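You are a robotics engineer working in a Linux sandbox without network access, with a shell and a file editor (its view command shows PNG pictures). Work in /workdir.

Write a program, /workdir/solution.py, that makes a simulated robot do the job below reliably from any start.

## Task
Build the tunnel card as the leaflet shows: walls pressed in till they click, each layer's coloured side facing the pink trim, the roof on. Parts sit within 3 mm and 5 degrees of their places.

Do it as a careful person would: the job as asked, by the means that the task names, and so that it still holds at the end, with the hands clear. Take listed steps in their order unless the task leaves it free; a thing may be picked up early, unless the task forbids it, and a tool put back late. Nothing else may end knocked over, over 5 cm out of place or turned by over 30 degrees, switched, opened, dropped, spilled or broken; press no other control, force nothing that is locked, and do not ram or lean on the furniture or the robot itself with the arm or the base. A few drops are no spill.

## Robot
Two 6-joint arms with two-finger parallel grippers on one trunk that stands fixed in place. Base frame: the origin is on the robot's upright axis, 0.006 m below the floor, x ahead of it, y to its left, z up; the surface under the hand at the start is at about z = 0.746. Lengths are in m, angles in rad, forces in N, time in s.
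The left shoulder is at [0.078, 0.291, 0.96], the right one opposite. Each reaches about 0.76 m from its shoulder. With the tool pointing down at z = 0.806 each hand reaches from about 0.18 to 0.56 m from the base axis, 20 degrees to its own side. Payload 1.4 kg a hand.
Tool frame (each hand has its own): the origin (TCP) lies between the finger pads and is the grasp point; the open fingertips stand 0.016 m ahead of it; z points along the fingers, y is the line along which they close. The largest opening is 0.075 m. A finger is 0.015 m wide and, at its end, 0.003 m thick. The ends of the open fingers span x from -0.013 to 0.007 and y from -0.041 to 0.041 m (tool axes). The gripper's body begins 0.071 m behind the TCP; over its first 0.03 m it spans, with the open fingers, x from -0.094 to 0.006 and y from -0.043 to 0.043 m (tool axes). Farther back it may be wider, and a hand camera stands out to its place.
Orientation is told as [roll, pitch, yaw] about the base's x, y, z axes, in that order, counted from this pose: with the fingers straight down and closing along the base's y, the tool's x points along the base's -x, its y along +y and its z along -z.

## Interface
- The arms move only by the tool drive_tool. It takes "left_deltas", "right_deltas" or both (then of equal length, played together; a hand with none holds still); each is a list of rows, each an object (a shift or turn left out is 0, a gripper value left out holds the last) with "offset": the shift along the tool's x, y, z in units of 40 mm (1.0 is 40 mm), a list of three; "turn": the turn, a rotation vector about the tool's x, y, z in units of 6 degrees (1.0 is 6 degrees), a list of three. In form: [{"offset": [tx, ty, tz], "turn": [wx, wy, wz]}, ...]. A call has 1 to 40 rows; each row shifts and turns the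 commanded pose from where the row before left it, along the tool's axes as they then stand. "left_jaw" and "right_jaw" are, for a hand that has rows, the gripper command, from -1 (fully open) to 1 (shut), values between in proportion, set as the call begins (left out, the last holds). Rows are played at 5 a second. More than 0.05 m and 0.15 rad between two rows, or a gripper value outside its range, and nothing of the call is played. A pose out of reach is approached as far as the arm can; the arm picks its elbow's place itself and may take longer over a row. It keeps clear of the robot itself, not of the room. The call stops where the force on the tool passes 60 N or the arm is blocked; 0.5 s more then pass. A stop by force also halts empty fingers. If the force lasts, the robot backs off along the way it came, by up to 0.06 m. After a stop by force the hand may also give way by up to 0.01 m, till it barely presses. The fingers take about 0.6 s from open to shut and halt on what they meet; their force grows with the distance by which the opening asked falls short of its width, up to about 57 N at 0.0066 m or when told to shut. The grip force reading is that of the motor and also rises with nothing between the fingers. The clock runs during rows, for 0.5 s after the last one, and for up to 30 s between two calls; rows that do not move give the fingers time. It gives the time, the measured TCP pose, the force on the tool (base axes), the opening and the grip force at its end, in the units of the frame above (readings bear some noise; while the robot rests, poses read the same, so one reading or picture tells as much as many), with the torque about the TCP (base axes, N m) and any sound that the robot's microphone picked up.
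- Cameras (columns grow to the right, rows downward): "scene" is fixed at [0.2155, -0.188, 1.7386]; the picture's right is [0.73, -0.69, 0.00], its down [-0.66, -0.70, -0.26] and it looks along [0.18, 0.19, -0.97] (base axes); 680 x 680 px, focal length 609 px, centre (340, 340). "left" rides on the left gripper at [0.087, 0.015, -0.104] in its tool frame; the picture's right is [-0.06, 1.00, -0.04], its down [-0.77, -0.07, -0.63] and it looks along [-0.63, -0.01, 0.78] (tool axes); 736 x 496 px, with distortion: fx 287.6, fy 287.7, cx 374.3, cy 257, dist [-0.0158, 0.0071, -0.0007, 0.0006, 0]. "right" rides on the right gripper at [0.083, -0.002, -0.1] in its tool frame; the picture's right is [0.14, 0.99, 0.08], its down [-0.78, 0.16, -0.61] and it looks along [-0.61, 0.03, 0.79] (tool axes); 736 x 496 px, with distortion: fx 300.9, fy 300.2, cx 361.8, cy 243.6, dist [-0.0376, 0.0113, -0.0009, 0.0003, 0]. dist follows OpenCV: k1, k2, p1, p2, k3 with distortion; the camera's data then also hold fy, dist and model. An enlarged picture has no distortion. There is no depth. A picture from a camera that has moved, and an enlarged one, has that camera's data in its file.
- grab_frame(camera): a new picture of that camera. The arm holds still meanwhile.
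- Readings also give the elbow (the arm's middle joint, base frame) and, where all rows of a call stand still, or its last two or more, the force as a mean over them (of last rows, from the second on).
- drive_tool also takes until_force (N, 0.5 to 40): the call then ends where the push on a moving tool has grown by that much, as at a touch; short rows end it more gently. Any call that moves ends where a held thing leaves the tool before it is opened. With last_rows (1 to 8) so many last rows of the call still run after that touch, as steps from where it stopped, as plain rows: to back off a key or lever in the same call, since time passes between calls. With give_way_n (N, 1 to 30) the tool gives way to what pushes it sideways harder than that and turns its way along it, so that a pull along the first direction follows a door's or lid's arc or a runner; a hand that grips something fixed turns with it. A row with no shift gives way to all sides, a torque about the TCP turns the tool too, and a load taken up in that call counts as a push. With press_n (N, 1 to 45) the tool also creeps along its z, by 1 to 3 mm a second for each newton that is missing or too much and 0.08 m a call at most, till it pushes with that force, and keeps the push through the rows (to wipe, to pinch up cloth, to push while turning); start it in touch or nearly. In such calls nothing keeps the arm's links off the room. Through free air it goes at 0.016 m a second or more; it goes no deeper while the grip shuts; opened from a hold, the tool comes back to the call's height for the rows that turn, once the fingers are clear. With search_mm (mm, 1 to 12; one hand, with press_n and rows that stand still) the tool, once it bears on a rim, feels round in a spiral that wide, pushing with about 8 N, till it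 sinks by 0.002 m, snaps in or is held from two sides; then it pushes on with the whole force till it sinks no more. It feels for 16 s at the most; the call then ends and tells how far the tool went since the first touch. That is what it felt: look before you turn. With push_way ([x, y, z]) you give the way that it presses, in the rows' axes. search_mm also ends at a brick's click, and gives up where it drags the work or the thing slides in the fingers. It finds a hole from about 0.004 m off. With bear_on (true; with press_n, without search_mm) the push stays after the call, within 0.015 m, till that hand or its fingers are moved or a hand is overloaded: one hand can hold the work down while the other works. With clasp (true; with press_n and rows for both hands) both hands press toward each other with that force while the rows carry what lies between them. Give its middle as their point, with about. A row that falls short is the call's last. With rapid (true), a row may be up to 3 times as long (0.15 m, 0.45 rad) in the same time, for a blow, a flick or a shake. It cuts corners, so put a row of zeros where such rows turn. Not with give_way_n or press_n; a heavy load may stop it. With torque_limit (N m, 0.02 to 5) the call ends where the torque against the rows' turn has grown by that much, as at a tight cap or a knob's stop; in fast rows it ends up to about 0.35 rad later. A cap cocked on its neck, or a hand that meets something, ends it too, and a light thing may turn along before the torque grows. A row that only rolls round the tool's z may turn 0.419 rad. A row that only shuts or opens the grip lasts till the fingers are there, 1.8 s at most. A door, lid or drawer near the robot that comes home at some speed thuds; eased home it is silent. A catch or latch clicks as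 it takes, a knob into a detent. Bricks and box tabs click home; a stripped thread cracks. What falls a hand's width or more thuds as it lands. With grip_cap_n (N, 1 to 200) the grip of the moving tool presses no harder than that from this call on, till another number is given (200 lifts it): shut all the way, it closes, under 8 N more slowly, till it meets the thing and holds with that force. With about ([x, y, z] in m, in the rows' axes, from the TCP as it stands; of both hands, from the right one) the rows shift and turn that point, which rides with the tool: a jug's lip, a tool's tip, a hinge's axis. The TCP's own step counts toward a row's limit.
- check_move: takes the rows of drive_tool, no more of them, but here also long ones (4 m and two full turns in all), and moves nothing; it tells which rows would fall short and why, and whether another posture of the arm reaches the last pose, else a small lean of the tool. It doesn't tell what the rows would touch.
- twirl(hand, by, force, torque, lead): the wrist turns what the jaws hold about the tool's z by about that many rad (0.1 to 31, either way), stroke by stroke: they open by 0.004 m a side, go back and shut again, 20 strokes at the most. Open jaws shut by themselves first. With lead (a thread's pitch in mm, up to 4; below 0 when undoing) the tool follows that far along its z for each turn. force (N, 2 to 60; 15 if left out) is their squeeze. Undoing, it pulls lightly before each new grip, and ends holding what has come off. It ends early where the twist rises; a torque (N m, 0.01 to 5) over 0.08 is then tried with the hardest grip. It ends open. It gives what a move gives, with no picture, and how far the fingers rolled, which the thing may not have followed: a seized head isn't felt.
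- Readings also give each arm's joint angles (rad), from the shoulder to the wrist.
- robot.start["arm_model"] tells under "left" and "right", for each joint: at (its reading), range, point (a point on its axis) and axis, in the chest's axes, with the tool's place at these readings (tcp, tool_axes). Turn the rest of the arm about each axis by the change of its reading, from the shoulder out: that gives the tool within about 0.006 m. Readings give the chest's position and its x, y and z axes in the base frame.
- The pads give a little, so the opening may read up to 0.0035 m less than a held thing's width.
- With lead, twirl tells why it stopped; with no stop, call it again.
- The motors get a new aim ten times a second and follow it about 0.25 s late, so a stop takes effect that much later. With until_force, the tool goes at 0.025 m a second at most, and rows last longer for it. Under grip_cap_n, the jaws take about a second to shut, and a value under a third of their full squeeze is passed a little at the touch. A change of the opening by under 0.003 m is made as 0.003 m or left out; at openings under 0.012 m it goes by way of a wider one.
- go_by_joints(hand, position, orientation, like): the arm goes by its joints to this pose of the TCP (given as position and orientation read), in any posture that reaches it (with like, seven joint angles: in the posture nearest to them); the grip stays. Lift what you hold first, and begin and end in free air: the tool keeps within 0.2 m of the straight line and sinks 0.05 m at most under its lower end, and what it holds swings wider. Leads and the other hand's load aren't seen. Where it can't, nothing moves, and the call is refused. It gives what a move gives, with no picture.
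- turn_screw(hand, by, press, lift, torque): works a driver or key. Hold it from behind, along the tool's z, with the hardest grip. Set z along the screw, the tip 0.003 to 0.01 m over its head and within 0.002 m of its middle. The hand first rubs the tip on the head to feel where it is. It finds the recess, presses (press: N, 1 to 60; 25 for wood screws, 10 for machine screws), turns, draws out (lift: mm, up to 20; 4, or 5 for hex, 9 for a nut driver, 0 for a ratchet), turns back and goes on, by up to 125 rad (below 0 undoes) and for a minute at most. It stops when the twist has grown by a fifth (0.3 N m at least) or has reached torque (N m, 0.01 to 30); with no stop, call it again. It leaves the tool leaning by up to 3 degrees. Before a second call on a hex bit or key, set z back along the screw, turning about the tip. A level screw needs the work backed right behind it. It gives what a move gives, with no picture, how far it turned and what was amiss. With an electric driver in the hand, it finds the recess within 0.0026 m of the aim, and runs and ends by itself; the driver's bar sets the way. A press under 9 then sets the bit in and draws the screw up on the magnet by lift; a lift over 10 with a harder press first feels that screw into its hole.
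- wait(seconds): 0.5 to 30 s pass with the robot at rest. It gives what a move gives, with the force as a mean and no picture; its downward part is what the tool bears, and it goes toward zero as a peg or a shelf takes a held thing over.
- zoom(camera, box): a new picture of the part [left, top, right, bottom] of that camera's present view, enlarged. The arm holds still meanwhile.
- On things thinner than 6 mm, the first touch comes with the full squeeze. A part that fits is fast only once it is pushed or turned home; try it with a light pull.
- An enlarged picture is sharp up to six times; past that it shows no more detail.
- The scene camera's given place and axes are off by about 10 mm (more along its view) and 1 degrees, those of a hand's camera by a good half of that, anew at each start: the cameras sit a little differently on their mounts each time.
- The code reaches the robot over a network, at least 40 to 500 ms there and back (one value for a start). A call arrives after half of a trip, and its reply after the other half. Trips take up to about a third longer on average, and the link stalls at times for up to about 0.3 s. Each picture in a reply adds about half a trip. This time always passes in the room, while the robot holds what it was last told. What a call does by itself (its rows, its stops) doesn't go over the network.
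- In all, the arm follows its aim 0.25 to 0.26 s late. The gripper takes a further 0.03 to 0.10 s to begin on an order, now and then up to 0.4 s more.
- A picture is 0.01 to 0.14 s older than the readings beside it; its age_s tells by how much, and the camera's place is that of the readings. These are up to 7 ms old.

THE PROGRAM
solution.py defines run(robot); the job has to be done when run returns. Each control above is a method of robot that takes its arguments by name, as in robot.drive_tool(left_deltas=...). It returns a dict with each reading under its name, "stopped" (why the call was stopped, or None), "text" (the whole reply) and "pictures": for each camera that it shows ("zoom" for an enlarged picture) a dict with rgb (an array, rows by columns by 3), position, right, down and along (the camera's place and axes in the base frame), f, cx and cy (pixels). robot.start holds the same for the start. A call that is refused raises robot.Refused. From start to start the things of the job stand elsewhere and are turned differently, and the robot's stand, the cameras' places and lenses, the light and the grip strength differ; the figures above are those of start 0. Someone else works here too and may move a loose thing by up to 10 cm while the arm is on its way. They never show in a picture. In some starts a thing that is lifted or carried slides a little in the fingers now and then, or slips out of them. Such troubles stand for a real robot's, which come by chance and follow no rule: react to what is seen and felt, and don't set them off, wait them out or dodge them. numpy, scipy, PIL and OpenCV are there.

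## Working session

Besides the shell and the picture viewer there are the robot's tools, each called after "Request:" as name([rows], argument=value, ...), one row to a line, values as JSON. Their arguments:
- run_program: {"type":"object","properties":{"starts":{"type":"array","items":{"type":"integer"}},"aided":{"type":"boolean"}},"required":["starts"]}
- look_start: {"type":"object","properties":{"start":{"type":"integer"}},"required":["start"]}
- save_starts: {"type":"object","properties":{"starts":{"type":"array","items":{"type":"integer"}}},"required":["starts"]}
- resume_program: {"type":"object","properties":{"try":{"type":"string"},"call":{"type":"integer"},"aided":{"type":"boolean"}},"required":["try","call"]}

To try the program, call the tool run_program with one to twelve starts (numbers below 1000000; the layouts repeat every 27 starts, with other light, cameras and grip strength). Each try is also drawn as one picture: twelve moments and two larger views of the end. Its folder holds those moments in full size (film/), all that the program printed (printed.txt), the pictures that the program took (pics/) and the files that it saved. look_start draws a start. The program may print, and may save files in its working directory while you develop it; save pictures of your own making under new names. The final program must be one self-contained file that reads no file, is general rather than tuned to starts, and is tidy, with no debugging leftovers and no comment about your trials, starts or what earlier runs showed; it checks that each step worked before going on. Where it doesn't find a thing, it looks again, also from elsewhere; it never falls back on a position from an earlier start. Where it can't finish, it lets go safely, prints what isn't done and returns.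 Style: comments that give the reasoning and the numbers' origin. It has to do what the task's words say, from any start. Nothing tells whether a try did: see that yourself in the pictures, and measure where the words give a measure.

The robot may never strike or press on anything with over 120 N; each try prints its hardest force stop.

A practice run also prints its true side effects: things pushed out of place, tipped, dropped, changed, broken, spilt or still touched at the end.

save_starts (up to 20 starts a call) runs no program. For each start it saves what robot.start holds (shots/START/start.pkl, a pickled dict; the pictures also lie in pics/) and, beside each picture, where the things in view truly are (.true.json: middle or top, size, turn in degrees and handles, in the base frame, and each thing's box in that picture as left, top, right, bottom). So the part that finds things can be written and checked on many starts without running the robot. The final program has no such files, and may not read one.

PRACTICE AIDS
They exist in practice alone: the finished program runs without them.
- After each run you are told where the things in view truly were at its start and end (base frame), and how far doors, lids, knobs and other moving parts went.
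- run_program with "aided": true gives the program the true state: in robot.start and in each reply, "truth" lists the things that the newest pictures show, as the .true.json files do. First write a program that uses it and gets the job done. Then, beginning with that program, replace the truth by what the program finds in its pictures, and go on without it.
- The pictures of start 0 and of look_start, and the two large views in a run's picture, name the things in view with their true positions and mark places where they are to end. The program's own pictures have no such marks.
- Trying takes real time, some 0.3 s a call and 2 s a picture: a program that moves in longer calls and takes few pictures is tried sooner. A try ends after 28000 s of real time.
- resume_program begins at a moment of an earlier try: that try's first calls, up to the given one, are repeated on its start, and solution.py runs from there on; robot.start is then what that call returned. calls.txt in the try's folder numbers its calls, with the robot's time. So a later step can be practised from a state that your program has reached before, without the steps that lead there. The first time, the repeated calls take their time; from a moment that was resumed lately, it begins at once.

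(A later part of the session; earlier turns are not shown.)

```bash
cd /workdir && cat src/e_arm.py src/f_cell.py
```

```text
# ---------------------------------------------------------------------------------------------
# The arms. Their readings are off by degrees, so each picture of the board from a hand is also
# used to learn where that arm truly is for given readings.
# ---------------------------------------------------------------------------------------------

class Trouble(Exception):
    """A step did not work; the state of things has to be looked at anew."""


# The chain of robot.start["arm_model"], with the upper arm upright, the forearm level and the
# tool pointing down (mm, in the arm's own plane).
SQUARE = np.array([0, 0, 90, 90, 90, 0]) * DEG
PIVOTS = np.array([(60, 0, 919), (80, 0, 960), (80, 0, 1224), (325, 0, 1284), (325, 0, 1210),
                   (325, 0, 1175)], float)
TOOL_DOWN = np.diag([-1.0, 1.0, -1.0])
UPPER_ARM, FOREARM, FOREARM_RISE = 264, np.hypot(245, 60), np.arctan2(60, 245)
# Rough places and masses (kg) of the links, and the sag (rad per N m) that their weight causes.
LINKS = np.array([(80, 0, 1090, 1.4), (210, 0, 1270, 1), (345, 0, 1240, 0.45),
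                  (325, 0, 1190, 0.35), (325, 0, 1130, 0.6)])
SAG = np.array([0, 1, 0.7, 8, 13, 0]) / 1000


@lru_cache(None)
def hand_balls(opening):
    """Balls (x, y, z, radius; tool axes, true mm) that fill out the fingers and the gripper."""
    balls = []
    for z in (15, 11, 7, 2, -4, -11, -20, -30, -40):
        r = np.interp(z, (-44, -12, 16), (21.5, 8, 2.8)) / 2
        back = np.interp(z, (-45, -35, -20, 16), (-94, -65, -43, -7))
        for x in np.linspace(back + r, 6 - r, int((6 - back) / (2 * r + 2)) + 1):
            balls += [(x, side * (opening / 2 + r), z, r) for side in (-1, 1)]
    wide = max(43, opening / 2 + 24) - 13
    balls += [(x, y, -63, 15) for x in np.linspace(-81, -7, 5) for y in np.linspace(-wide, wide, 5)]
    return np.array(balls + [(-44, 0, z, 31) for z in (-95, -120, -145)] + [(-84, 0, -88, 17)])


class Arm:
    """One arm. Tool poses that go in and out are true poses in board axes."""

    def __init__(self, cell, name):
        self.cell, self.name = cell, name
        self.side = 1 if name == "left" else -1
        self.axes = np.array([(0, 0, -self.side), (0, 1, 0), (0, 1, 0), (0, 1, 0),
                              (self.side, 0, 0), (0, 0, self.side)], float)
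        self.limits = np.delete(cell.robot.start["arm_model"][name]["range"], 2, 0)
        self.mount = inverse(self.reading()) @ camera_pose(cell.robot.start["pictures"][name])
        # Learnt errors: of the arm's foot, the joints' zeros, their sag, and the tool.
        self.errors = np.zeros((4, 6))
        self.rest = np.zeros(6)         # what these leave unexplained in the latest picture
        self.held = self.grip = self.width = None       # a part, its pose in the hand, its width

    # ----- geometry

    def chain(self, q):
        """The tool's pose (robot's base frame, mm) and each link's motion for joint angles."""
        T, links = pose((0, 300 * self.side, 0)), []
        for pivot, axis, angle in zip(PIVOTS, self.axes, q - SQUARE):
            R = cv2.Rodrigues(axis * angle)[0]
            T = T @ pose(pivot - R @ pivot, R)
            links.append(T)
        links = np.array(links)
        pivots = np.einsum("nij,nj->ni", links[:, :3, :3], PIVOTS) + links[:, :3, 3]
        axes = np.einsum("nij,nj->ni", links[:, :3, :3], self.axes)
        masses = np.einsum("nij,nj->ni", links[1:, :3, :3], LINKS[:, :3]) + links[1:, :3, 3]
        levers = masses[None] - pivots[:, None]
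        turning = levers[..., 0] * axes[:, 1:2] - levers[..., 1] * axes[:, :1]
        loads = np.triu(turning, -1) @ LINKS[:, 3] * 9.81e-3
        return T @ pose((281, 0, 1043.7), TOOL_DOWN), pivots, axes, loads

    def solve(self, T):
        """Joint angles (elbow up) for a tool pose, and the millimetres of reach to spare."""
        wrist = carry(T, (-44, 0, -166.3)) - (60, 300 * self.side, 960)
        heading = np.arctan2(wrist[1], wrist[0])
        out = np.array([np.cos(heading), np.sin(heading), 0])
        x, y, z = T[:3, :3].T
        lean, pitch = np.arcsin(z[1] * out[0] - z[0] * out[1]), np.arctan2(z @ out, -z[2])
        r, h = wrist @ out - 20 - 74 * np.sin(pitch), wrist[2] + 74 * np.cos(pitch)
        bend = (r * r + h * h - UPPER_ARM ** 2 - FOREARM ** 2) / (2 * UPPER_ARM * FOREARM)
        bend = np.arccos(np.clip(bend, -1, 1))
        lift = np.arctan2(r, h) - np.arctan2(FOREARM * np.sin(bend),
                                             UPPER_ARM + FOREARM * np.cos(bend))
        inward = -out * np.cos(pitch) - UP * np.sin(pitch)
        q = [-self.side * heading, lift, bend + FOREARM_RISE,
             np.pi - pitch - lift - bend - FOREARM_RISE, np.pi / 2 + self.side * lean,
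             self.side * np.arctan2(y @ inward, x @ inward)]
        return np.array(q), UPPER_ARM + FOREARM - np.hypot(r, h)

    def reading(self):
        state = self.cell.state
        R = Rotation.from_euler("xyz", state[self.name + "_orientation"]).as_matrix()
        return pose(np.array(state[self.name + "_position"]) * 1000, R @ TOOL_DOWN)

    def opening(self):
        return self.cell.state[self.name + "_opening"] * 1000

    def sighted(self):
        return any(arm is self for arm, _, _ in self.cell.sightings)

    def foot(self):
        """The robot's base frame as this arm has it, in board axes and true millimetres."""
        shoulder = pose((60, 300 * self.side, 960))
        return stepped(self.cell.stand @ shoulder, self.errors[0]) @ inverse(shoulder)

    def joint_errors(self, q):
        return self.errors[1] + (SAG + self.errors[2]) * self.chain(q)[3]

    def tool(self):
        """Where the tool is now."""
        q = self.solve(self.reading())[0]
        T = self.foot() @ self.chain(q + self.joint_errors(q))[0]
        return scaled(stepped(T, self.errors[3] + self.rest), 1 / self.cell.scale)

    def joints_for(self, T):
        """The joint readings at which the tool is at T, and how freely the arm gets there: the
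        reach to spare in mm, where a joint 0.01 rad from its limit counts as 1.5 mm."""
        T = scaled(T, self.cell.scale) @ inverse(stepped(np.eye(4), self.errors[3] + self.rest))
        q, spare = self.solve(inverse(self.foot()) @ T)
        q = q - self.joint_errors(q - self.errors[1])
        return q, min(spare, 150 * np.r_[q - self.limits[:, 0], self.limits[:, 1] - q].min())

    def camera(self, T=None):
        return (self.tool() if T is None else T) @ scaled(self.mount, 1 / self.cell.scale)

    def hand(self, T, opening):
        """Centres and radii of balls that fill out the hand and its camera with the tool at T."""
        housing = carry(self.mount, (0, 0, -13))
        stalk = np.linspace((-15, 0, housing[2]), housing, 7)
        hand = np.r_[hand_balls(round(opening)), np.c_[stalk, [7] * 6 + [19]]] / self.cell.scale
        return carry(T, hand[:, :3]), hand[:, 3]

    def balls(self, T=None, opening=None):
        """The same for the whole arm; as it stands now, unless told otherwise."""
        T = self.tool() if T is None else T
        centres, radii = self.hand(T, self.opening() if opening is None else opening)
        pivots = self.chain(self.joints_for(T)[0])[1]
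        limbs = np.r_[np.linspace(*pivots[1:3], 6), np.linspace(*pivots[2:4], 7), pivots[4:5]]
        return (np.r_[centres, carry(self.foot(), limbs) / self.cell.scale],
                np.r_[radii, [45] * 13, 60])

    # ----- moving

    def drive(self, rows, opening=None, **options):
        if opening is not None:
            options[self.name + "_jaw"] = float(np.clip(1 - opening / 37.5, -1, 1))
        options[self.name + "_deltas"] = rows
        return self.cell.note(self.cell.robot.drive_tool(**options))

    def set_jaws(self, opening, **options):
        self.drive([{}] * 4, opening, **options)

    def follow(self, poses, pace=30, **options):
        """Drive the tool through these poses, at so many mm a row (or 4 mrad for each mm)."""
        rows, at, last = [], self.reading(), self.tool()
        for goal in poses:
            for T in between(last, goal, pace):
                aim = self.chain(self.joints_for(T)[0])[0]
                step = step_between(at, aim)
                rows.append({"offset": (step[:3] / 40).tolist(),
                             "turn": (step[3:] / (6 * DEG)).tolist()})
                at = aim
            last = goal
        for first in range(0, len(rows), 39):
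            stopped = self.drive(rows[first:first + 39] + [{}], **options)["stopped"]
            if stopped:
                return stopped
        return None

    def move(self, *poses, pace=30, **options):
        stopped = self.follow(poses, pace, **options)
        if stopped:
            raise Trouble(f"the {self.name} arm was stopped: {stopped}")

    def settle(self, T, within=1.0, tries=4):
        """The soft joints stop short or go too far, so what is left is driven again."""
        for _ in range(tries):
            step = step_between(self.tool(), T)
            if np.linalg.norm(step * [1, 1, 1, 60, 60, 60]) < within:
                return
            self.move(stepped(self.tool(), 0.8 * step))


def between(A, B, pace):
    """Poses on the straight way from A to B, B included."""
    step = step_between(A, B)
    count = int(max(np.linalg.norm(step[:3]), 250 * np.linalg.norm(step[3:])) / pace) + 1
    return [stepped(A, step * (i + 1) / count) for i in range(count)]


def scaled(T, factor):
    return pose(T[:3, 3] * factor, T[:3, :3])


def shifted(T, by):
    return pose(T[:3, 3] + by, T[:3, :3])


def camera_pose(data):
    R = Rotation.from_matrix(np.c_[data["right"], data["down"], data["along"]]).as_matrix()
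    return pose(np.array(data["position"]) * 1000, R)


def pointing(tilt, towards, flip=False):
    """Tool axes with the fingers tilted from straight down towards a compass direction (degrees
    from x). The camera trails below the fingers, or with flip it rides above them."""
    R = Rotation.from_euler("ZY", (towards, -tilt), degrees=True).as_matrix() @ TOOL_DOWN
    return R * [-1, -1, 1] if flip else R


class Cell:
    """The robot and what it knows of the board and the things on it."""

    def __init__(self, robot):
        self.robot, self.state = robot, robot.start
        self.random = np.random.default_rng(0)
        # Till it is seen, the board is taken to lie in the middle of both arms' reach.
        self.stand, self.scale = inverse(pose((460, 0, 750))), 0.96
        self.arms = [Arm(self, "left"), Arm(self, "right")]
        self.board = Body(np.eye(4), board_shape(), "board")
        self.base = Body(np.eye(4), base_shape(), "base")
        self.parts = []
        self.sightings = []             # (arm, joint readings, its camera's pose as seen)

    def note(self, reply):
        self.state = reply
        for arm in self.arms:
            if arm.held:
                arm.held.T = arm.tool() @ arm.grip
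        return reply

    def other(self, arm):
        return self.arms[arm is self.arms[0]]

    def bodies(self):
        return [self.board, self.base] + self.parts

    def seat(self, part):
        """Where the part is to end."""
        return self.base.T @ part.place

    # ----- learning the arms' errors

    def calibrate(self):
        """Fit the board's place, the kit's size and both arms' errors to all sightings."""
        # How large each may be: the board lies level; the joints' zeros are off by degrees.
        arm_slack = [3, 3, 3, .006, .006, .006, .02, .02, .02, .05, .05, .05,
                     1e-6, .001, .001, .004, .004, 1e-6, 1, 1, 1, .005, .005, .005]
        slack = np.r_[0.05, 300, 300, 30, 0.002, 0.002, 0.3, arm_slack, arm_slack]
        noise = np.array([0.6, 0.6, 0.6, 0.003, 0.003, 0.003])
        for _ in range(2):
            J, misses = (np.array(x) / noise[:, None] for x in
                         zip(*(self.sighting_error(*s) for s in self.sightings)))
            level = Rotation.from_matrix(self.stand[:3, :3]).as_rotvec()[:2]
            now = np.r_[self.scale - 0.96, 0, 0, self.stand[2, 3] + 750, level, 0,
                        np.ravel([arm.errors for arm in self.arms])]
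            weight = np.ones(len(J))
            for _ in range(4):
                A, b = (J * weight[:, None, None]).reshape(-1, len(slack)), misses.ravel()
                step = np.linalg.solve(A.T @ J.reshape(A.shape) + np.diag(slack ** -2),
                                       A.T @ b - now / slack ** 2)
                weight = 1 / (1 + ((misses[..., 0] - J @ step) ** 2).mean(1) / 4)
            self.scale += step[0]
            self.stand = stepped(np.eye(4), step[1:7]) @ self.stand
            for arm, change in zip(self.arms, step[7:].reshape(2, 4, 6)):
                arm.errors += change

    def sighting_error(self, arm, q, camera):
        """How the modelled tool moves with each unknown, and how far it is from the seen one."""
        def motion(frame):
            R = frame[:3, :3]
            return np.block([[R, np.cross(R.T, T[:3, 3] - frame[:3, 3]).T], [np.zeros((3, 3)), R]])
        foot = arm.foot()
        T, pivots, axes, loads = arm.chain(q + arm.joint_errors(q))
        T, pivots, axes = stepped(foot @ T, arm.errors[3]), carry(foot, pivots), axes @ foot[:3, :3].T
        joints = np.r_[np.cross(axes, T[:3, 3] - pivots).T, axes.T]
        own = np.c_[motion(foot @ pose((60, 300 * arm.side, 960))), joints, joints * loads, motion(T)]
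        J = np.c_[np.r_[-camera[:3, 3], 0, 0, 0], motion(np.eye(4)),
                  own * (arm is self.arms[0]), own * (arm is self.arms[1])]
        step = step_between(T, scaled(camera, self.scale) @ inverse(arm.mount))
        return J, (step.reshape(2, 3) @ T[:3, :3].T).reshape(6, 1)

    def learn(self, arm, view):
        """Take in where a picture has shown the arm's camera to be."""
        q = arm.solve(arm.reading())[0]
        self.sightings = [s for s in self.sightings
                          if s[0] is not arm or np.abs(s[1] - q).max() > 0.05]
        self.sightings.append((arm, q, view.T))
        kept = self.other(arm).camera()
        self.calibrate()
        self.pin(arm, view.T)
        if self.other(arm).sighted():
            self.pin(self.other(arm), kept)

    def pin(self, arm, camera):
        arm.rest = np.zeros(6)
        seen = scaled(camera, self.scale) @ inverse(arm.mount)
        arm.rest = step_between(scaled(arm.tool(), self.scale), seen)

    # ----- pictures

    def prepared(self, data, T):
        picture = Picture(data)
        for arm in self.arms:
            centres, radii = arm.balls()
            picture.cover(carry(inverse(T), centres), radii)
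        return picture

    def photograph(self, name, T):
        return View(T, [self.prepared(self.robot.grab_frame(camera=name)["pictures"][name], T)])

    def enlarge(self, name, view, points):
        """Add an enlarged picture of the place of these points to a view, if that gains anything."""
        whole = view.pictures[0]
        uv = np.clip(whole.project(carry(inverse(view.T), points)), 0, whole.size)
        share = max(((np.ptp(uv, axis=0) + 20) / whole.size).max(), 1 / 5)
        if share < 0.8:
            half = whole.size * share / 2
            middle = np.clip((uv.min(0) + uv.max(0)) / 2, half, whole.size - half)
            box = [int(v) for v in (*(middle - half), *(middle + half))]
            data = self.robot.zoom(camera=name, box=box)["pictures"]["zoom"]
            view.pictures.append(self.prepared(data, view.T))

    def find_board(self, view, mm, degrees):
        """Place a camera whose pose is only roughly known. Gives the share of edges found."""
        start, results = view.T, [(0, view.T)]
        while len(results) < 7 and results[-1][0] < 0.8:
            view.T = start
            place_by_colour(view, self.bodies(), mm, degrees, self.random)
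            view.expect(view.T, 20, 5)
            found = fit([view], self.bodies(), [self.board, self.base], [view], (9, 6, 4, 2.5, 1.5))
            results.append((found[self.board], view.T))
        found, view.T = max(results, key=lambda result: result[0])
        return found

    def glance(self, arm):
        """A picture from a hand, with its camera placed by the board in it."""
        view = self.photograph(arm.name, arm.camera())
        if arm.sighted():
            view.expect(view.T, 2, 0.5)
            found = fit([view], self.bodies(), [self.board], [view])[self.board]
        elif self.sightings:
            found = self.find_board(view, (25, 25, 15), 3)
        else:
            found = self.find_board(view, (45, 70, 20), (3, 3, 6))
        LOG('glance', arm.name, found, step_between(arm.camera(), view.T) / [1, 1, 1, DEG, DEG, DEG], self.scale)  # DEV
        # A true fit finds over 0.7 of the edges; one that is a grid square off, under 0.56.
        if found > 0.55:
            self.learn(arm, view)
        else:
            view.T = arm.camera()
        return view

    def calibrate_mount(self, arm):
        """The camera's given place is some millimetres off; the fingers in its picture tell how."""
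        view = View(np.eye(4), [Picture(self.robot.grab_frame(camera=arm.name)["pictures"][arm.name])])
        fingers = Body(np.eye(4), finger_shape(arm.opening()))
        fingers.expect(inverse(arm.mount), 6, 0.6)
        search(fingers, [view], [], self.random)
        found = fit([view], [], [fingers], [fingers], (4, 3, 2, 1.5))[fingers]
        LOG('mount', arm.name, found, step_between(fingers.expected, fingers.T) / [1, 1, 1, DEG, DEG, DEG])  # DEV
        if found > 0.75:
            arm.mount = inverse(fingers.T)
        return found > 0.75

    # ----- keeping clear

    def clearance(self, arm, T, opening=None, ignore=(), beside=None, grip=None):
        """The least gap between the hand at T, with what it holds, and all else. The other arm,
        given as balls, is kept 15 mm farther off than things are."""
        centres, radii = arm.balls(T, opening)
        if grip is not None:
            part, G = grip
            hull = carry(T @ G, part.shape.hull)
            centres, radii = np.r_[centres, hull], np.r_[radii, np.zeros(len(hull))]
            ignore = (*ignore, part)
        x, z = centres[:, 0], centres[:, 2]
        # The leaflet stands at least 15 mm behind the board and leans back by over 25 degrees.
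        gaps = [z - radii, (165 - x) * 0.9 + z * 0.42 - radii]
        for body in self.bodies():
            if body not in ignore:
                p, boxes = carry(inverse(body.T), centres)[:, None], body.shape.boxes
                outside = np.maximum(np.maximum(boxes[:, :3] - p, p - boxes[:, 3:]), 0)
                gaps.append(np.sqrt((outside ** 2).sum(2).min(1)) - radii)
        if beside is not None:
            gaps.append((cdist(centres, beside[0]) - beside[1]).min(1) - radii - 15)
        return np.min(gaps)

    def travel(self, arm, goal, opening=None):
        """Move to a pose by a way that is in reach and clear of everything."""
        start, beside = arm.tool(), self.other(arm).balls()
        grip = (arm.held, arm.grip) if arm.held else None
        widths = [arm.opening()] + ([] if opening is None else [opening])

        def room(T):
            return min(self.clearance(arm, T, w, beside=beside, grip=grip) for w in widths)

        # 12 mm are kept on the way, and less only close to an end that itself has less.
        ends = [(T[:3, 3], room(T), arm.joints_for(T)[1]) for T in (start, goal)]

        def free(A, B):
            for T in between(A, B, 10):
                need = min(12, *(gap - 1 + 0.12 * np.linalg.norm(T[:3, 3] - p) for p, gap, _ in ends))
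                if arm.joints_for(T)[1] < min(4, *(e[2] - 1 for e in ends)) or room(T) < need:
                    return False
            return True

        for way in self.ways(arm, start, goal):
            if all(free(A, B) for A, B in zip([start] + way, way + [goal])):
                LOG('travel', arm.name, len(way), goal[:3, 3])  # DEV
                return arm.move(*way, goal, pace=18 if arm.held else 30, opening=opening)
        raise Trouble(f"no free way for the {arm.name} arm")

    def ways(self, arm, start, goal):
        """Poses to pass on the way: none, then over the top, then ever wider detours."""
        yield []
        low = max(start[2, 3], goal[2, 3])
        for back in (0, 40, 80):
            for z in low + np.array([0, 20, 45, 80, 120]):
                yield [shifted(T, (-back, 0, z - T[2, 3])) for T in (start, goal)]
        q = (arm.joints_for(start)[0] + arm.joints_for(goal)[0]) / 2
        middle = scaled(arm.foot() @ arm.chain(q)[0], 1 / self.scale)
        for spread in np.linspace(0, 1, 150):
            a, b, c = self.random.normal((-30, 20 * arm.side, 50), 50, (3, 3)) * spread
            yield [shifted(start, a * [0.4, 0.4, 1]), shifted(middle, 1.5 * b),
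                   shifted(goal, c * [0.4, 0.4, 1])]
```

```bash
cd /workdir && cat src/g_find.py src/h_plan.py
```

```text
# ---------------------------------------------------------------------------------------------
# Finding the board and the parts
# ---------------------------------------------------------------------------------------------

def viewpoint(arm, target, distance, tilt, towards):
    """The tool pose from which the target is seen 20 degrees off the fingers' direction, that
    is in the middle of the half of the picture that the fingers leave free."""
    T = pose(turn=pointing(tilt, towards))
    sight = T[:3, :3] @ (-np.sin(20 * DEG), 0, np.cos(20 * DEG))
    return shifted(T, np.array(target) - distance * sight - arm.camera(T)[:3, 3])


def look_from(cell, arm, target, distance, tilt, towards, room=25):
    """Go to the free viewpoint nearest to the one wished for, and take a picture."""
    beside = cell.other(arm).balls()
    changes = cell.random.normal(size=(400, 3)) * np.linspace(0, 3, 400)[:, None]
    for change in sorted(changes, key=np.linalg.norm):
        T = viewpoint(arm, target, *((distance, tilt, towards) + change * (25, 8, 12)))
        if arm.joints_for(T)[1] > 12 and cell.clearance(arm, T, 75, beside=beside) > room:
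            cell.travel(arm, T, 75)
            return cell.glance(arm)
    raise Trouble(f"no viewpoint for the {arm.name} arm")


def park(cell, arm):
    """Draw the arm back to its own side, out of the other one's way."""
    T = pose((270, 300 * arm.side, 990), pointing(10, -30 * arm.side))
    cell.travel(arm, scaled(arm.foot() @ T, 1 / cell.scale))


class Part(Body):
    """A part to be built in. place: its pose on the base. rim: how far above that place its foot
    meets the rim that it has to pass. turns: the turns that leave it looking the same."""

    def __init__(self, kind, name, stand, place):
        shape, grasps, self.rim, self.play = {
            "wall": (wall_shape(), wall_grasps(), BASE_TOP - SLOT_FLOOR, (0.5, 0.5)),
            "layer": (layer_shape(None), layer_grasps(), SLOT_FLOOR + WALL_HEIGHT - BASE_TOP, (0.45, 1.2)),
            "roof": (roof_shape(), roof_grasps(), ROOF_POCKET, (0.6, 0.6))}[kind]
        super().__init__(pose(stand), shape, name)
        self.kind, self.grasps, self.place, self.placed = kind, grasps, pose(place), False
        self.turns = [np.eye(4)] + [HALF_TURN] * (kind != "layer")


def survey(cell):
    """Look at each half of the board from several sides. This also shows how the arms err."""
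    walls = [Part("wall", name, (*stand, 0), (SLOT_X, SLOT_Y * np.sign(stand[1]), SLOT_FLOOR))
             for name, stand in zip(("left wall", "right wall"), WALL_STANDS)]
    layers = [Part("layer", "layer", (*stand, 0), (SLOT_X, 0, BASE_TOP)) for stand in LAYER_STANDS]
    roof = Part("roof", "roof", ROOF_STAND, (SLOT_X, 0, SLOT_FLOOR + WALL_HEIGHT - ROOF_POCKET))
    cell.parts = walls + layers + [roof]
    views = {}
    for arm in cell.arms:
        cell.calibrate_mount(arm)
        park(cell, arm)
    for arm in cell.arms:
        s = arm.side
        views[s] = [look_from(cell, arm, (x, y * s, 0), distance, tilt, towards * s, room)
                    for x, y, distance, tilt, towards, room in
                    ((-20, 80, 430, 15, -30, 110), (0, 200, 380, 5, 0, 90), (0, 30, 360, 25, -80, 70),
                     (0, 280, 350, 20, 20, 60), (40, 200, 340, 15, -45, 50))]
        park(cell, arm)
    for part in cell.parts:
        seen = views[np.sign(part.T[1, 3])]
        if part.kind == "layer":
            still_there(cell, part, seen)
        else:
            hunt(cell, part, seen[1:], 50, 48 if part is roof else 18)
    for part, name in zip(layers, ("teal", "cream", "purple", "orange", "pink")):
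        LOG('colour', name, *face_colour(cell, part, views[np.sign(part.T[1, 3])]))  # DEV
        groove = list(LAYERS).index(name)
        part.name, part.shape = name + " layer", layer_shape(LAYERS[name])
        part.place[0, 3] += GROOVE_PITCH * (2 - groove)
        cell.parts[2 + groove] = part
    SNAP('survey', views[1] + views[-1], cell.bodies())  # DEV


def face_colour(cell, layer, views):
    """The colour of the band above the window, on the front and on the back."""
    faces = []
    for side in (-1, 1):
        points = carry(layer.T, [(1.6 * side, y, z) for y in range(-50, 51, 4) for z in (82, 85)])
        samples = [np.full((1, 3), np.nan)]
        for view in views:
            picture, eye = view.pictures[0], view.T[:3, 3]
            at = picture.pixel(picture.project(carry(inverse(view.T), points)))
            clear = ~hidden(points, eye, cell.bodies()) & (picture.usable[at] > 0)
            samples.append(picture.rgb[at][clear & (unit(eye - points) @ layer.T[:3, 0] * side > 0.25)])
        faces.append(np.nanmedian(np.vstack(samples), axis=0))
    return faces


def still_there(cell, part, views):
    """Measure a part anew where it was last seen at rest. A layer may lean in its stand."""
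    if part.kind == "layer":
        part.expect(part.T, (0.4, 1.5, 0.3), (0.2, 2, 0.3))
    else:
        part.expect(part.T, (1.5, 1.5, 0.4), (0.5, 0.5, 1))
    found = locate(part, views, cell.bodies(), cell.random)
    SNAP('there ' + part.name, views, cell.bodies())  # DEV
    return found > 0.55


def measure_tunnel(cell, views, held=()):
    """Measure where the base has crept to and how the parts sit on it."""
    base, built = cell.base, [part for part in cell.parts if part.placed]
    for part in built:
        part.expect(part.T, (1.5, 1.5, 0.5), (0.5, 0.5, 1))
    base.expect(base.T, (2, 2, 0.1), (0.1, 0.1, 1))
    locate(base, views, cell.bodies(), cell.random, 0.75)
    for part in built:
        part.expect(cell.seat(part), 0.5, 0.5)
    for view in views:
        view.expect(view.T, 1, 0.3)
    things = [base, *built, *held]
    return fit(views, cell.bodies(), [cell.board] + things, views + things, (2.5, 1.5))


def hunt(cell, part, views, radius, degrees):
    """Look for a part all round where it was thought to be, standing on the same face."""
    start, leads = part.T, []
    patch = np.stack(np.meshgrid(*[np.arange(-24, 25, 3.0)] * 2, [0]), -1).reshape(-1, 3)
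    marks = np.arange(-(radius // 50), radius // 50 + 1) * 50
    for x, y, yaw in np.stack(np.meshgrid(marks, marks, np.arange(-degrees, degrees + 1, 6)), -1).reshape(-1, 3):
        part.T = pose(start[:3, 3] + (x, y, 0), pose(turn=UP * yaw * DEG)[:3, :3] @ start[:3, :3])
        poses = np.tile(part.T, (len(patch), 1, 1))
        poses[:, :3, 3] += patch
        score = edge_scores(part, views, cell.bodies(), poses, 3)
        leads.append((score.max(), poses[score.argmax()]))
    results = []
    for score, T in sorted(leads, key=lambda lead: -lead[0])[:4]:
        part.expect(T, 3, 3)
        results.append((fit(views, cell.bodies(), [part], [part], (4, 2.5, 1.5))[part], part.T))
        LOG('  hunt', part.name, score, results[-1][0], SIX(part.T))  # DEV
    found, part.T = max(results, key=lambda result: result[0])
    return found


# ---------------------------------------------------------------------------------------------
# Choosing grasps. The board lies at the edge of the arms' reach, so the tool has to be tilted,
# and a part that one hand can take may have to be put in by the other.
# ---------------------------------------------------------------------------------------------

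# T: the tool in the part's axes. width: what lies between the fingers. cost: how much worse than
# an upright grasp at the middle it is; costs are added up over a plan.
Grasp = namedtuple("Grasp", "T width cost")
HALF_TURN = pose(turn=UP * np.pi)


def wall_grasps():
    return [Grasp(pose((x, 0, 86), pointing(tilt, 0)), 12, tilt / 10 - x / 8)
            for tilt in range(0, 66, 5) for x in (-2, -12)]


def layer_grasps():
    """By the band above the window, with the tool tilted within the layer's plane."""
    return [Grasp(pose((0, y * side, 81), pointing(tilt, -90 * side)), 3,
                  abs(tilt) / 20 + (y / 35) ** 2 + (tilt < 0))
            for side in (1, -1) for tilt in range(-50, 75, 8) for y in range(-45, 46, 15)
            if y * tilt >= 0]


def roof_grasps():
    """Across its width; or, where that is out of reach, by an end, with a finger in the window."""
    across = [Grasp(pose((0, y * side, z), pointing(tilt, -90 * side)), 59,
                    abs(tilt) / 20 + (y / 40) ** 2 + (z - 11) / 2 + (tilt < 0))
              for side in (1, -1) for tilt in range(-32, 57, 8) for y in range(-60, 61, 20)
              for z in (11, 13) if y * tilt >= 0]
    ends = [Grasp(pose((-tilt / 3, y, z), pointing(tilt, 0)), 25, 5 + tilt / 20 + (z - 11) / 2)
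            for y in (-62.5, 62.5) for tilt in range(0, 49, 8) for z in (13, 18)]
    return across + ends


def gape(grasp):
    """The opening with which to come at a part."""
    return min(grasp.width + 20, 75)


def effort(cell, arm, poses, opening, **others):
    """A cost that grows as reach or room get tight at any of these tool poses."""
    reach = min(arm.joints_for(T)[1] for T in poses)
    if reach < 3:
        return np.inf
    room = min(cell.clearance(arm, T, opening, **others) for T in poses)
    return 40 / reach + 8 / room if room > 1.2 else np.inf


def approach(T):
    """From where the hand comes to a grasp: half from above, half along its fingers."""
    return shifted(T, 30 * (UP - T[:3, 2]))


def ways_to_take(cell, part):
    """Cost, arm, grasp, tool pose and the part's pose for each way to take the part."""
    ways = []
    for skew in (0, 1, 7, 13, 19, 25) if part.kind == "layer" else (0,):
        for arm, grasp, turn in product(cell.arms, part.grasps, part.turns):
            T = part.T @ turn @ grasp.T
            if skew:
                # Out of reach as it stands. Its stand lets a layer lean by 2.5 degrees, and a
                # light grip that comes at it askew turns it square once it is lifted clear.
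                T = pose(part.T[:3, 3], (0, -2.5 * DEG, 0)) @ grasp.T
                T[:3, :3] = pose(turn=UP * skew * arm.side * DEG)[:3, :3] @ T[:3, :3]
            cost = effort(cell, arm, [T, shifted(T, 24 * UP), approach(T)], gape(grasp))
            ways.append((cost + skew / 2 + 2 * (skew > 0), arm, grasp, T, part.T @ turn))
        if sum(way[0] < 8 + skew / 2 for way in ways) >= 4:
            break
    return [way for way in ways if way[0] < np.inf]


def release_height(cell, arm, part, G, width):
    """How far short of its seat the part has to be let go for the fingers to have room."""
    for height in range(0, 41 if part.kind == "layer" else 1, 4):
        T = shifted(cell.seat(part), height * UP) @ G
        if cell.clearance(arm, T, width + 8, ignore=[part]) > 1.5 + height / 20:
            break
    return height


def effort_to_put(cell, arm, part, grasp):
    above = shifted(cell.seat(part), (part.rim + 16) * UP) @ grasp.T
    if arm.joints_for(above)[1] < 3:
        return np.inf
    height = release_height(cell, arm, part, grasp.T, grasp.width)
    down = shifted(cell.seat(part), height * UP) @ grasp.T
    return effort(cell, arm, [above, down], grasp.width + 8, ignore=[part]) + grasp.cost + height / 15


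def meeting_place(cell, part, giver, given, taker, grasp):
    """A pose of the part, in free air, at which one hand can take it from the other."""
    beside = giver.hand(given.T, given.width + 12)
    centres, radii = taker.hand(grasp.T, gape(grasp))
    if (cdist(centres, beside[0]) - beside[1] - radii[:, None]).min() < 8:
        return None
    places = []
    for step in cell.random.normal((-70, 0, 150, 0, -0.2, 0), (60, 70, 25, .2, .25, .25), (150, 6)):
        P = pose(step[:3], step[3:])
        reach = min(arm.joints_for(T)[1] for arm, g in ((giver, given), (taker, grasp))
                    for T in (P @ g.T, approach(P @ g.T)))
        places.append((min(reach, 40) - 20 * np.linalg.norm(step[3:]), P))
    for merit, P in sorted(places, key=lambda place: -place[0])[:30]:
        if merit > 5 and min(cell.clearance(arm, P @ g.T, gape(g), grip=(part, inverse(g.T)))
                             for arm, g in ((giver, given), (taker, grasp))) > 25:
            return P
    return None


def plan(cell, part):
    """The best way to take the part, and a handover (pose, new grasp) if it needs one."""
    takes = ways_to_take(cell, part)
    plans = [(way[0] + effort_to_put(cell, way[1], part, way[2]), way, None) for way in takes]
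    if min([cost for cost, _, _ in plans], default=np.inf) > 14:
        puts = [(effort_to_put(cell, arm, part, grasp), arm, grasp)
                for arm, grasp in product(cell.arms, part.grasps)]
        plans += [(way[0] + way[2].cost / 2 + cost + 6, way, grasp)
                  for way in takes for cost, arm, grasp in puts if arm is not way[1]]
    for cost, way, grasp in sorted(plans, key=lambda entry: entry[0]):
        if cost == np.inf:
            break
        arm = way[1]
        place = None if grasp is None else meeting_place(cell, part, arm, way[2], cell.other(arm), grasp)
        if grasp is None or place is not None:
            LOG('plan', part.name, cost, arm.name, GR(way[2].T), 'skew', SIX(way[3] @ inverse(way[4] @ way[2].T))[3:], *(('HAND', GR(grasp.T), SIX(place)) if grasp else ()))  # DEV
            return way[1:], grasp and (place, grasp)
    raise Trouble(f"the {part.name} can't be taken where it is")
```

```bash
cd /workdir && cat src/i_job.py; cat dev/log.py; cat dev/fake.py; cat dev/ed.py; cat dev/snap.py; cat dev/tr.py
```

```text
# ---------------------------------------------------------------------------------------------
# Handling the parts
# ---------------------------------------------------------------------------------------------

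def hold(arm, part, grasp):
    """Note that the fingers have shut on the part, which squares it between them."""
    slip = step_between(part.T @ grasp.T, arm.tool()) * [1, 0, 1, 0, 1, 0]
    arm.held, arm.width, arm.grip = part, grasp.width, inverse(stepped(grasp.T, slip))
    part.T = arm.tool() @ arm.grip


def check_hold(arm):
    """The pads give, so the opening reads up to a millimetre or two less than the part is wide."""
    width = arm.width * arm.cell.scale
    if not max(width - 3.5, 0.9) < arm.opening() < width + 2:
        raise Trouble(f"the {arm.held.name} is not in the fingers")


def take(cell, part, arm, grasp, T, P):
    """Take the part, which lies at P, with the tool at T, and lift it clear of its stand."""
    part.T, offset = P, inverse(P) @ T
    cell.travel(arm, approach(T), gape(grasp))
    if not still_there(cell, part, [cell.glance(arm)]):
        raise Trouble(f"the {part.name} has been moved")
    T = part.T @ offset
    arm.move(shifted(T, 0.6 * (approach(T) - T)[:3, 3]), T, pace=8)
    arm.settle(T, 1.3)
    askew = not np.allclose(offset, grasp.T, atol=0.01)
    arm.set_jaws(0, grip_cap_n=10 if askew else 200)
    LOG('closed', arm.opening(), SIX(inverse(T) @ arm.tool()))  # DEV
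    hold(arm, part, grasp)
    arm.move(shifted(T, 24 * UP), pace=6)
    if askew:
        arm.set_jaws(0, grip_cap_n=200)
    check_hold(arm)


def let_go(arm):
    """Open a little, draw the fingers off and open wide."""
    arm.held = None
    arm.set_jaws(min(arm.width + 8, 75))
    arm.move(shifted(arm.tool(), 12 * UP), approach(arm.tool()), pace=8)


def watch(cell, arm, zone):
    """Measure with both hands' cameras where the held part and the tunnel are."""
    part = arm.held
    check_hold(arm)
    views = [cell.glance(each) for each in cell.arms]
    for each, view in zip(cell.arms, views):
        cell.enlarge(each.name, view, zone)
    # A held part can slide and swivel between the pads, but stays flat against them.
    across = np.abs(arm.grip[1, :3])
    part.expect(part.T, (3, 3, 6) * (1 - across) + 0.4, 2.5 * across + 0.4)
    found = locate(part, views, cell.bodies(), cell.random)
    measure_tunnel(cell, views, [part])
    for each, view in zip(cell.arms, views):
        cell.pin(each, view.T)
    LOG('watch', part.name, found, SIX(inverse(cell.seat(part)) @ part.T), 'slid', SIX(inverse(arm.tool() @ arm.grip) @ part.T), 'base', SIX(cell.base.T))  # DEV
    SNAP('watch ' + part.name, views, cell.bodies())  # DEV
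    arm.grip = inverse(arm.tool()) @ part.T
    return found


def hand_over(cell, giver, place, grasp):
    part, taker = giver.held, cell.other(giver)
    cell.travel(giver, place @ inverse(giver.grip))
    look_from(cell, taker, carry(place, 50 * UP), 300, 35, -55 * taker.side)
    watch(cell, giver, carry(part.T, part.shape.hull))
    T = part.T @ grasp.T
    cell.travel(taker, approach(T), gape(grasp))
    cell.glance(taker)
    taker.move(T, pace=8)
    taker.settle(T)
    taker.set_jaws(0, grip_cap_n=200)
    hold(taker, part, grasp)
    check_hold(taker)
    let_go(giver)
    check_hold(taker)
    park(cell, giver)
    return taker


def shift_part(arm, step, **options):
    """Move the held part by a step in its own axes."""
    arm.move(stepped(arm.held.T, step) @ inverse(arm.grip), **options)
    check_hold(arm)


def peck(cell, arm):
    """Lower the part in small steps, steering it over its opening. The joints stick and slip by
    about as much as the parts have play, so it may land on the rim; then it is lifted again.
    Rubbing it about there would only drag the loose base along. Tells whether it went in."""
    part = arm.held
    mouth = stepped(cell.seat(part), (0, 0, part.rim, 0, 0, 0))
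    aim, waited = -step_between(part.T, mouth)[2], 0
    while True:
        error = step_between(part.T, mouth)
        height = -error[2]
        LOG('  peck', round(aim, 1), -error / [1, 1, 1, DEG, DEG, DEG], cell.state[arm.name + '_force'])  # DEV
        if height < -3.5:
            return True
        if height - aim > 3 and aim < -3:
            shift_part(arm, (0, 0, 4 - aim, 0, 0, 0))
            return False
        corners = part.shape.hull[part.shape.hull[:, 2] == 0]
        miss = np.abs(error[:3] + np.cross(error[3:], corners)).max(0)[:2] / part.play
        wait = miss.max() > 1 + max(height - 2, 0) and height > 0.8 and waited < 5
        down = 0 if wait else max(1.6, height - 4)
        step = error * (0.7 if height > 0.3 else 0.2)
        step[2] = -down
        shift_part(arm, step, pace=4)
        aim, waited = aim - down, waited + wait


def thread(cell, arm):
    """Bring the held part over its place and start it into its slot, grooves or pockets."""
    part, observer = arm.held, cell.other(arm)
    above = shifted(cell.seat(part), (part.rim + 16) * UP)
    cell.travel(arm, above @ inverse(arm.grip))
    check_hold(arm)
    look_from(cell, observer, above[:3, 3] * [1, 1, 0.8], 280, 35, 60 * arm.side)
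    zone = carry(above, np.minimum(part.shape.hull, 100) - 25 * UP)
    for attempt in range(15):
        if attempt == 0:
            watch(cell, arm, zone)
            arm.move(shifted(cell.seat(part), (part.rim + 6) * UP) @ inverse(arm.grip), pace=5)
        if attempt % 3 == 0:
            watch(cell, arm, zone)
        if peck(cell, arm):
            LOG('IN', part.name, attempt)  # DEV
            return
    raise Trouble(f"the {part.name} did not go in")


def press_home(cell, arm):
    """Push the held wall down till it clicks. The arm gives about 1 mm for each newton."""
    pushed, clicked = 0, False
    while not clicked and pushed < 60 and cell.state[arm.name + "_force"][2] < 50:
        shift_part(arm, (0, 0, -4, 0, 0, 0), pace=2.1)
        pushed, clicked = pushed + 4, "heard" in cell.state["text"]
        LOG('  press', pushed, SIX(inverse(cell.seat(arm.held)) @ arm.held.T), cell.state[arm.name + '_force'])  # DEV
    shift_part(arm, (0, 0, pushed - 4, 0, 0, 0), pace=4)
    return clicked


def put_in(cell, arm):
    part = arm.held
    thread(cell, arm)
    if part.kind == "wall":
        press_home(cell, arm)
    else:
        height = release_height(cell, arm, part, inverse(arm.grip), arm.width)
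        arm.move(shifted(cell.seat(part), height * UP) @ inverse(arm.grip), pace=5)
        LOG('  down', height, SIX(inverse(cell.seat(part)) @ part.T), cell.state[arm.name + '_force'])  # DEV
    let_go(arm)
    part.T, part.placed = cell.seat(part), True
    views = [cell.glance(each) for each in cell.arms]
    found = measure_tunnel(cell, views)
    LOG('PLACED', part.name, found[part], SIX(inverse(cell.base.T @ part.place) @ part.T), 'base', SIX(cell.base.T))  # DEV
    SNAP('placed ' + part.name, views, cell.bodies())  # DEV


def build(cell):
    survey(cell)
    for part in cell.parts:
        way, handover = plan(cell, part)
        arm = way[0]
        park(cell, cell.other(arm))
        take(cell, part, *way)
        if handover:
            arm = hand_over(cell, arm, *handover)
        put_in(cell, arm)
    for arm in cell.arms:
        park(cell, arm)


def run(robot):
    robot = Spy(robot)  # DEV
    cell = Cell(robot)
    try:
        build(cell)
    except Exception:
        LOG(traceback.format_exc()); print(traceback.format_exc()[-300:])  # DEV
import pickle, time, traceback
np.set_printoptions(precision=2, suppress=True, linewidth=250)
DEV = dict(calls=0, t=0.0, n=0)
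def LOG(*a):
    with open('log.txt', 'a') as f:
        print('%d %.0fs' % (DEV['calls'], DEV['t']), *[round(float(x), 3) if isinstance(x, (float, np.floating)) else x for x in a], file=f)
def SIX(T): return step_between(np.eye(4), T) / [1, 1, 1, DEG, DEG, DEG]
def SNAP(tag, views, bodies):
    DEV['n'] += 1
    with open('snaps.pkl', 'ab') as f:
        pickle.dump(dict(tag=tag, call=DEV['calls'], views=[(v.T, [(getattr(p, 'src', None), np.packbits(p.usable)) for p in v.pictures]) for v in views], bodies=[(b.name, b.T) for b in bodies]), f)
class Spy:
    def __init__(s, robot): s.r = robot; s.start = robot.start; s.Refused = robot.Refused
    def __getattr__(s, name):
        def call(**k):
            DEV['calls'] += 1
            o = getattr(s.r, name)(**k)
            DEV['t'] = o.get('time', DEV['t'])
            for c, d in o.get('pictures', {}).items(): d['src'] = '%03d_%s' % (DEV['calls'], c)
            if name not in ('zoom', 'grab_frame'):
                extra = [l for l in o['text'].split('\n') if not l.startswith(('time', 'left_', 'right_', 'chest', 'left joints', 'right joints'))]
                if extra or o['stopped']: LOG('  TEXT', extra, o['stopped'])
            with open('calls.pkl', 'ab') as f: pickle.dump((DEV['calls'], name, k, {a: b for a, b in o.items() if a != 'pictures'}), f)
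            return o
        return call
def GR(G): return '(%.0f %.0f %.0f|t%.0f to%.0f%s)' % (*G[:3, 3], np.degrees(np.arccos(np.clip(-G[2, 2], -1, 1))), np.degrees(np.arctan2(-G[1, 0], -G[0, 0])), ' flip' if G[2, 0] > 0.01 else '')
# offline planning test with a kinematic robot and perfect knowledge
import sys; sys.path.insert(0,'/workdir/dev')
from snap import *
from lib import *
import truth
class Fake:
    class Refused(Exception): pass
    def __init__(s,st):
        s.start=st; s.st={k:v for k,v in st.items() if k!='pictures'}; s.n=0; s.rows=0
    def drive_tool(s,**k):
        s.n+=1
        for h in ('left','right'):
            if h+'_deltas' not in k: continue
            T=pose(np.array(s.st[h+'_position'])*1000,Rotation.from_euler('xyz',s.st[h+'_orientation']).as_matrix()@TOOL_DOWN)
            for r in k[h+'_deltas']:
                o,w=np.array(r.get('offset',(0,0,0)))*40,np.array(r.get('turn',(0,0,0)))*6*DEG; s.rows+=1
                assert np.linalg.norm(o)<50 and np.linalg.norm(w)<.15,(o,w)
                T=stepped(T,np.r_[o,w])
            s.st[h+'_position']=T[:3,3]/1000; s.st[h+'_orientation']=Rotation.from_matrix(T[:3,:3]@TOOL_DOWN).as_euler('xyz')
            if h+'_jaw' in k: s.st[h+'_opening']=(1-k[h+'_jaw'])*.0375 or s.width/1000
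        return dict(s.st,stopped=None,text='heard: snap')
def make(n,dx=0,dy=0):
    st=truth.start(n); T=truth.things(n); c,yaw,sc=truth.board(T); rb=Fake(st); cell=Cell(rb); cell.scale=sc; cell.stand=inverse(pose(c*1000+(dx,dy,0),UP*yaw))
    cell.glance=lambda a,**k:None; cell.calibrate_mount=lambda a:True
    def hunt(cell,part,*a):
        for t in T:
            p=carry(inverse(pose(c*1000,UP*yaw)),np.array(t['centre'])*1000)/sc
            if part.kind in t['name'] and 'tunnel' in t['name']+'tunnel'*('grooved' in t['name']) and p[1]*part.T[1,3]>0:
                part.T=pose((p[0],p[1],part.T[2,3]),UP*((t['yaw']*DEG-yaw+np.pi)%np.pi-np.pi/2))
        return 1
    lib.hunt=hunt; return rb,cell
import collections
lib.still_there=lambda *a:True; lib.watch=lambda *a:1; lib.face_colour=lambda *a:[]; lib.measure_tunnel=lambda *a:collections.defaultdict(lambda:1); lib.SNAP=lambda *a:None
_take=lib.take
def take(cell,part,arm,grasp,*a): cell.robot.width=grasp.width*cell.scale; return _take(cell,part,arm,grasp,*a)
lib.take=take
_ho=lib.hand_over
def ho(cell,giver,place,grasp): cell.robot.width=grasp.width*cell.scale; return _ho(cell,giver,place,grasp)
lib.hand_over=ho
if __name__=='__main__':
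    for n in map(int,sys.argv[1:]):
        out=[]
        def LOG(*a):
            if a[0]=='plan': out.append('%s %.0f %s%s%s%s'%(a[1][:3],a[2],a[3][0],a[4],' SK%.0f'%a[6][2] if abs(a[6]).max()>.5 else '',' H'+a[8] if len(a)>7 else ''))
        lib.LOG=LOG; rb,cell=make(n); t=time.time()
        try: lib.build(cell)
        except Exception as e: out.append('FAIL '+repr(e)+' @'+' '.join(f.name for f in traceback.extract_tb(e.__traceback__)))
        print(n,'%.0fs'%(time.time()-t),rb.n,'; '.join(out).replace('to-90','L').replace('to90','R').replace(' to0','').replace(' to-0','').replace('(0 ','(').replace(' 81|',' ').replace(' 0 86|',' '),flush=True)
def sub(p,old,new,cnt=1):
    p='/workdir/src/'+p; s=open(p).read(); assert old in s,(p,old); open(p,'w').write(s.replace(old,new,cnt))
def cut(p,a,b,new):
    p='/workdir/src/'+p; s=open(p).read(); i=s.index(a); j=s.index(b,i+1) if b else len(s); open(p,'w').write(s[:i]+new+s[j:])
# snap.py RUN [index|tag ...] [-k picture] : overlays of snapshots
import sys; sys.path.insert(0,'/workdir/dev')
from common import *
import subprocess
subprocess.run(['python3','/workdir/build.py','lib'])
import lib; g=vars(lib)
def records(f):
    out=[]
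    with open(f,'rb') as h:
        while True:
            try: out.append(pickle.load(h))
            except EOFError: return out
_sh={}
def shape(n):
    if n not in _sh:
        _sh[n]=lib.board_shape() if n=='board' else lib.base_shape() if n=='base' else lib.wall_shape() if 'wall' in n else lib.roof_shape() if 'roof' in n else lib.layer_shape(None if 'orange' in n else 'oval' if 'cream' in n else 'frame')
    return _sh[n]
_map={}
def picfile(run,src_):
    if run not in _map:
        calls=[c[0] for c in records(run+'/calls.pkl') if c[1] in ('grab_frame','zoom')]
        files=sorted(glob.glob(run+'/pics/*.png'),key=lambda f:int(f.split('/')[-1].split('_')[0]))
        _map[run]=dict(zip(calls[::-1],files[::-1]))
    return _map[run][int(src_.split('_')[0])]
def restore(run,s):
    views=[]
    for T,pics in s['views']:
        P=[]
        for src_,us in pics:
            p=lib.Picture(load(picfile(run,src_))); p.src=src_; p.usable=np.unpackbits(us)[:p.usable.size].reshape(p.usable.shape); P.append(p)
        views.append(lib.View(T,P))
    return views,[lib.Body(T,shape(n),n) for n,T in s['bodies']]
def rundir(r): return r if '/' in r else sorted(glob.glob('/workdir/runs/'+(r.replace('_','_start') if '_' in r else '*_start'+r)))[-1]
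if __name__=='__main__':
    import argparse
    ap=argparse.ArgumentParser(); ap.add_argument('run'); ap.add_argument('idx',nargs='*',type=int); ap.add_argument('-k',type=int,default=-1); ap.add_argument('-s',type=float,default=1); ap.add_argument('-c',type=int,default=2); ap.add_argument('-v',type=int,nargs='*'); ap.add_argument('-raw',action='store_true')
    a=ap.parse_args(); run=rundir(a.run); S=records(run+'/snaps.pkl')
    if not a.idx: print([(i,s['tag'],s['call']) for i,s in enumerate(S)]); sys.exit()
    ims=[]
    for i in a.idx:
        views,bodies=restore(run,S[i])
        for j,v in enumerate(views):
            if a.v and j not in a.v: continue
            im=overlay(g,v,[] if a.raw else bodies,a.k,a.s*736/v.pictures[a.k].size[0]); cv2.putText(im,f"{i} {S[i]['tag']} {v.pictures[a.k].src}",(5,15),0,0.5,(0,255,255),1); ims.append(im)
    tile(ims,min(a.c,len(ims)))
# tr.py RUN first last names... : truth along the calls
import sys,pickle,glob
r=sys.argv[1]; run=sorted(glob.glob('/workdir/runs/'+(r.replace('_','_start') if '_' in r else '*_start'+r)))[-1]; f=open(run+'/calls.pkl','rb'); last=None
while True:
    try: c=pickle.load(f)
    except EOFError: break
    if int(sys.argv[2])<=c[0]<=int(sys.argv[3]) and 'truth' in c[3]:
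        t=c[3]['truth']; t=t['things'] if isinstance(t,dict) else t
        s=' | '.join('%s %s y%d t%d z%s'%(n,[round(v*1000) for v in x['centre']],x['yaw'],x['tilt'],[round(v*1000) for v in x['foot_top_z']]) for n in sys.argv[4:] for x in t if n in x['name'])
        if s!=last: print(c[0],c[1][:5],s)
        last=s
```

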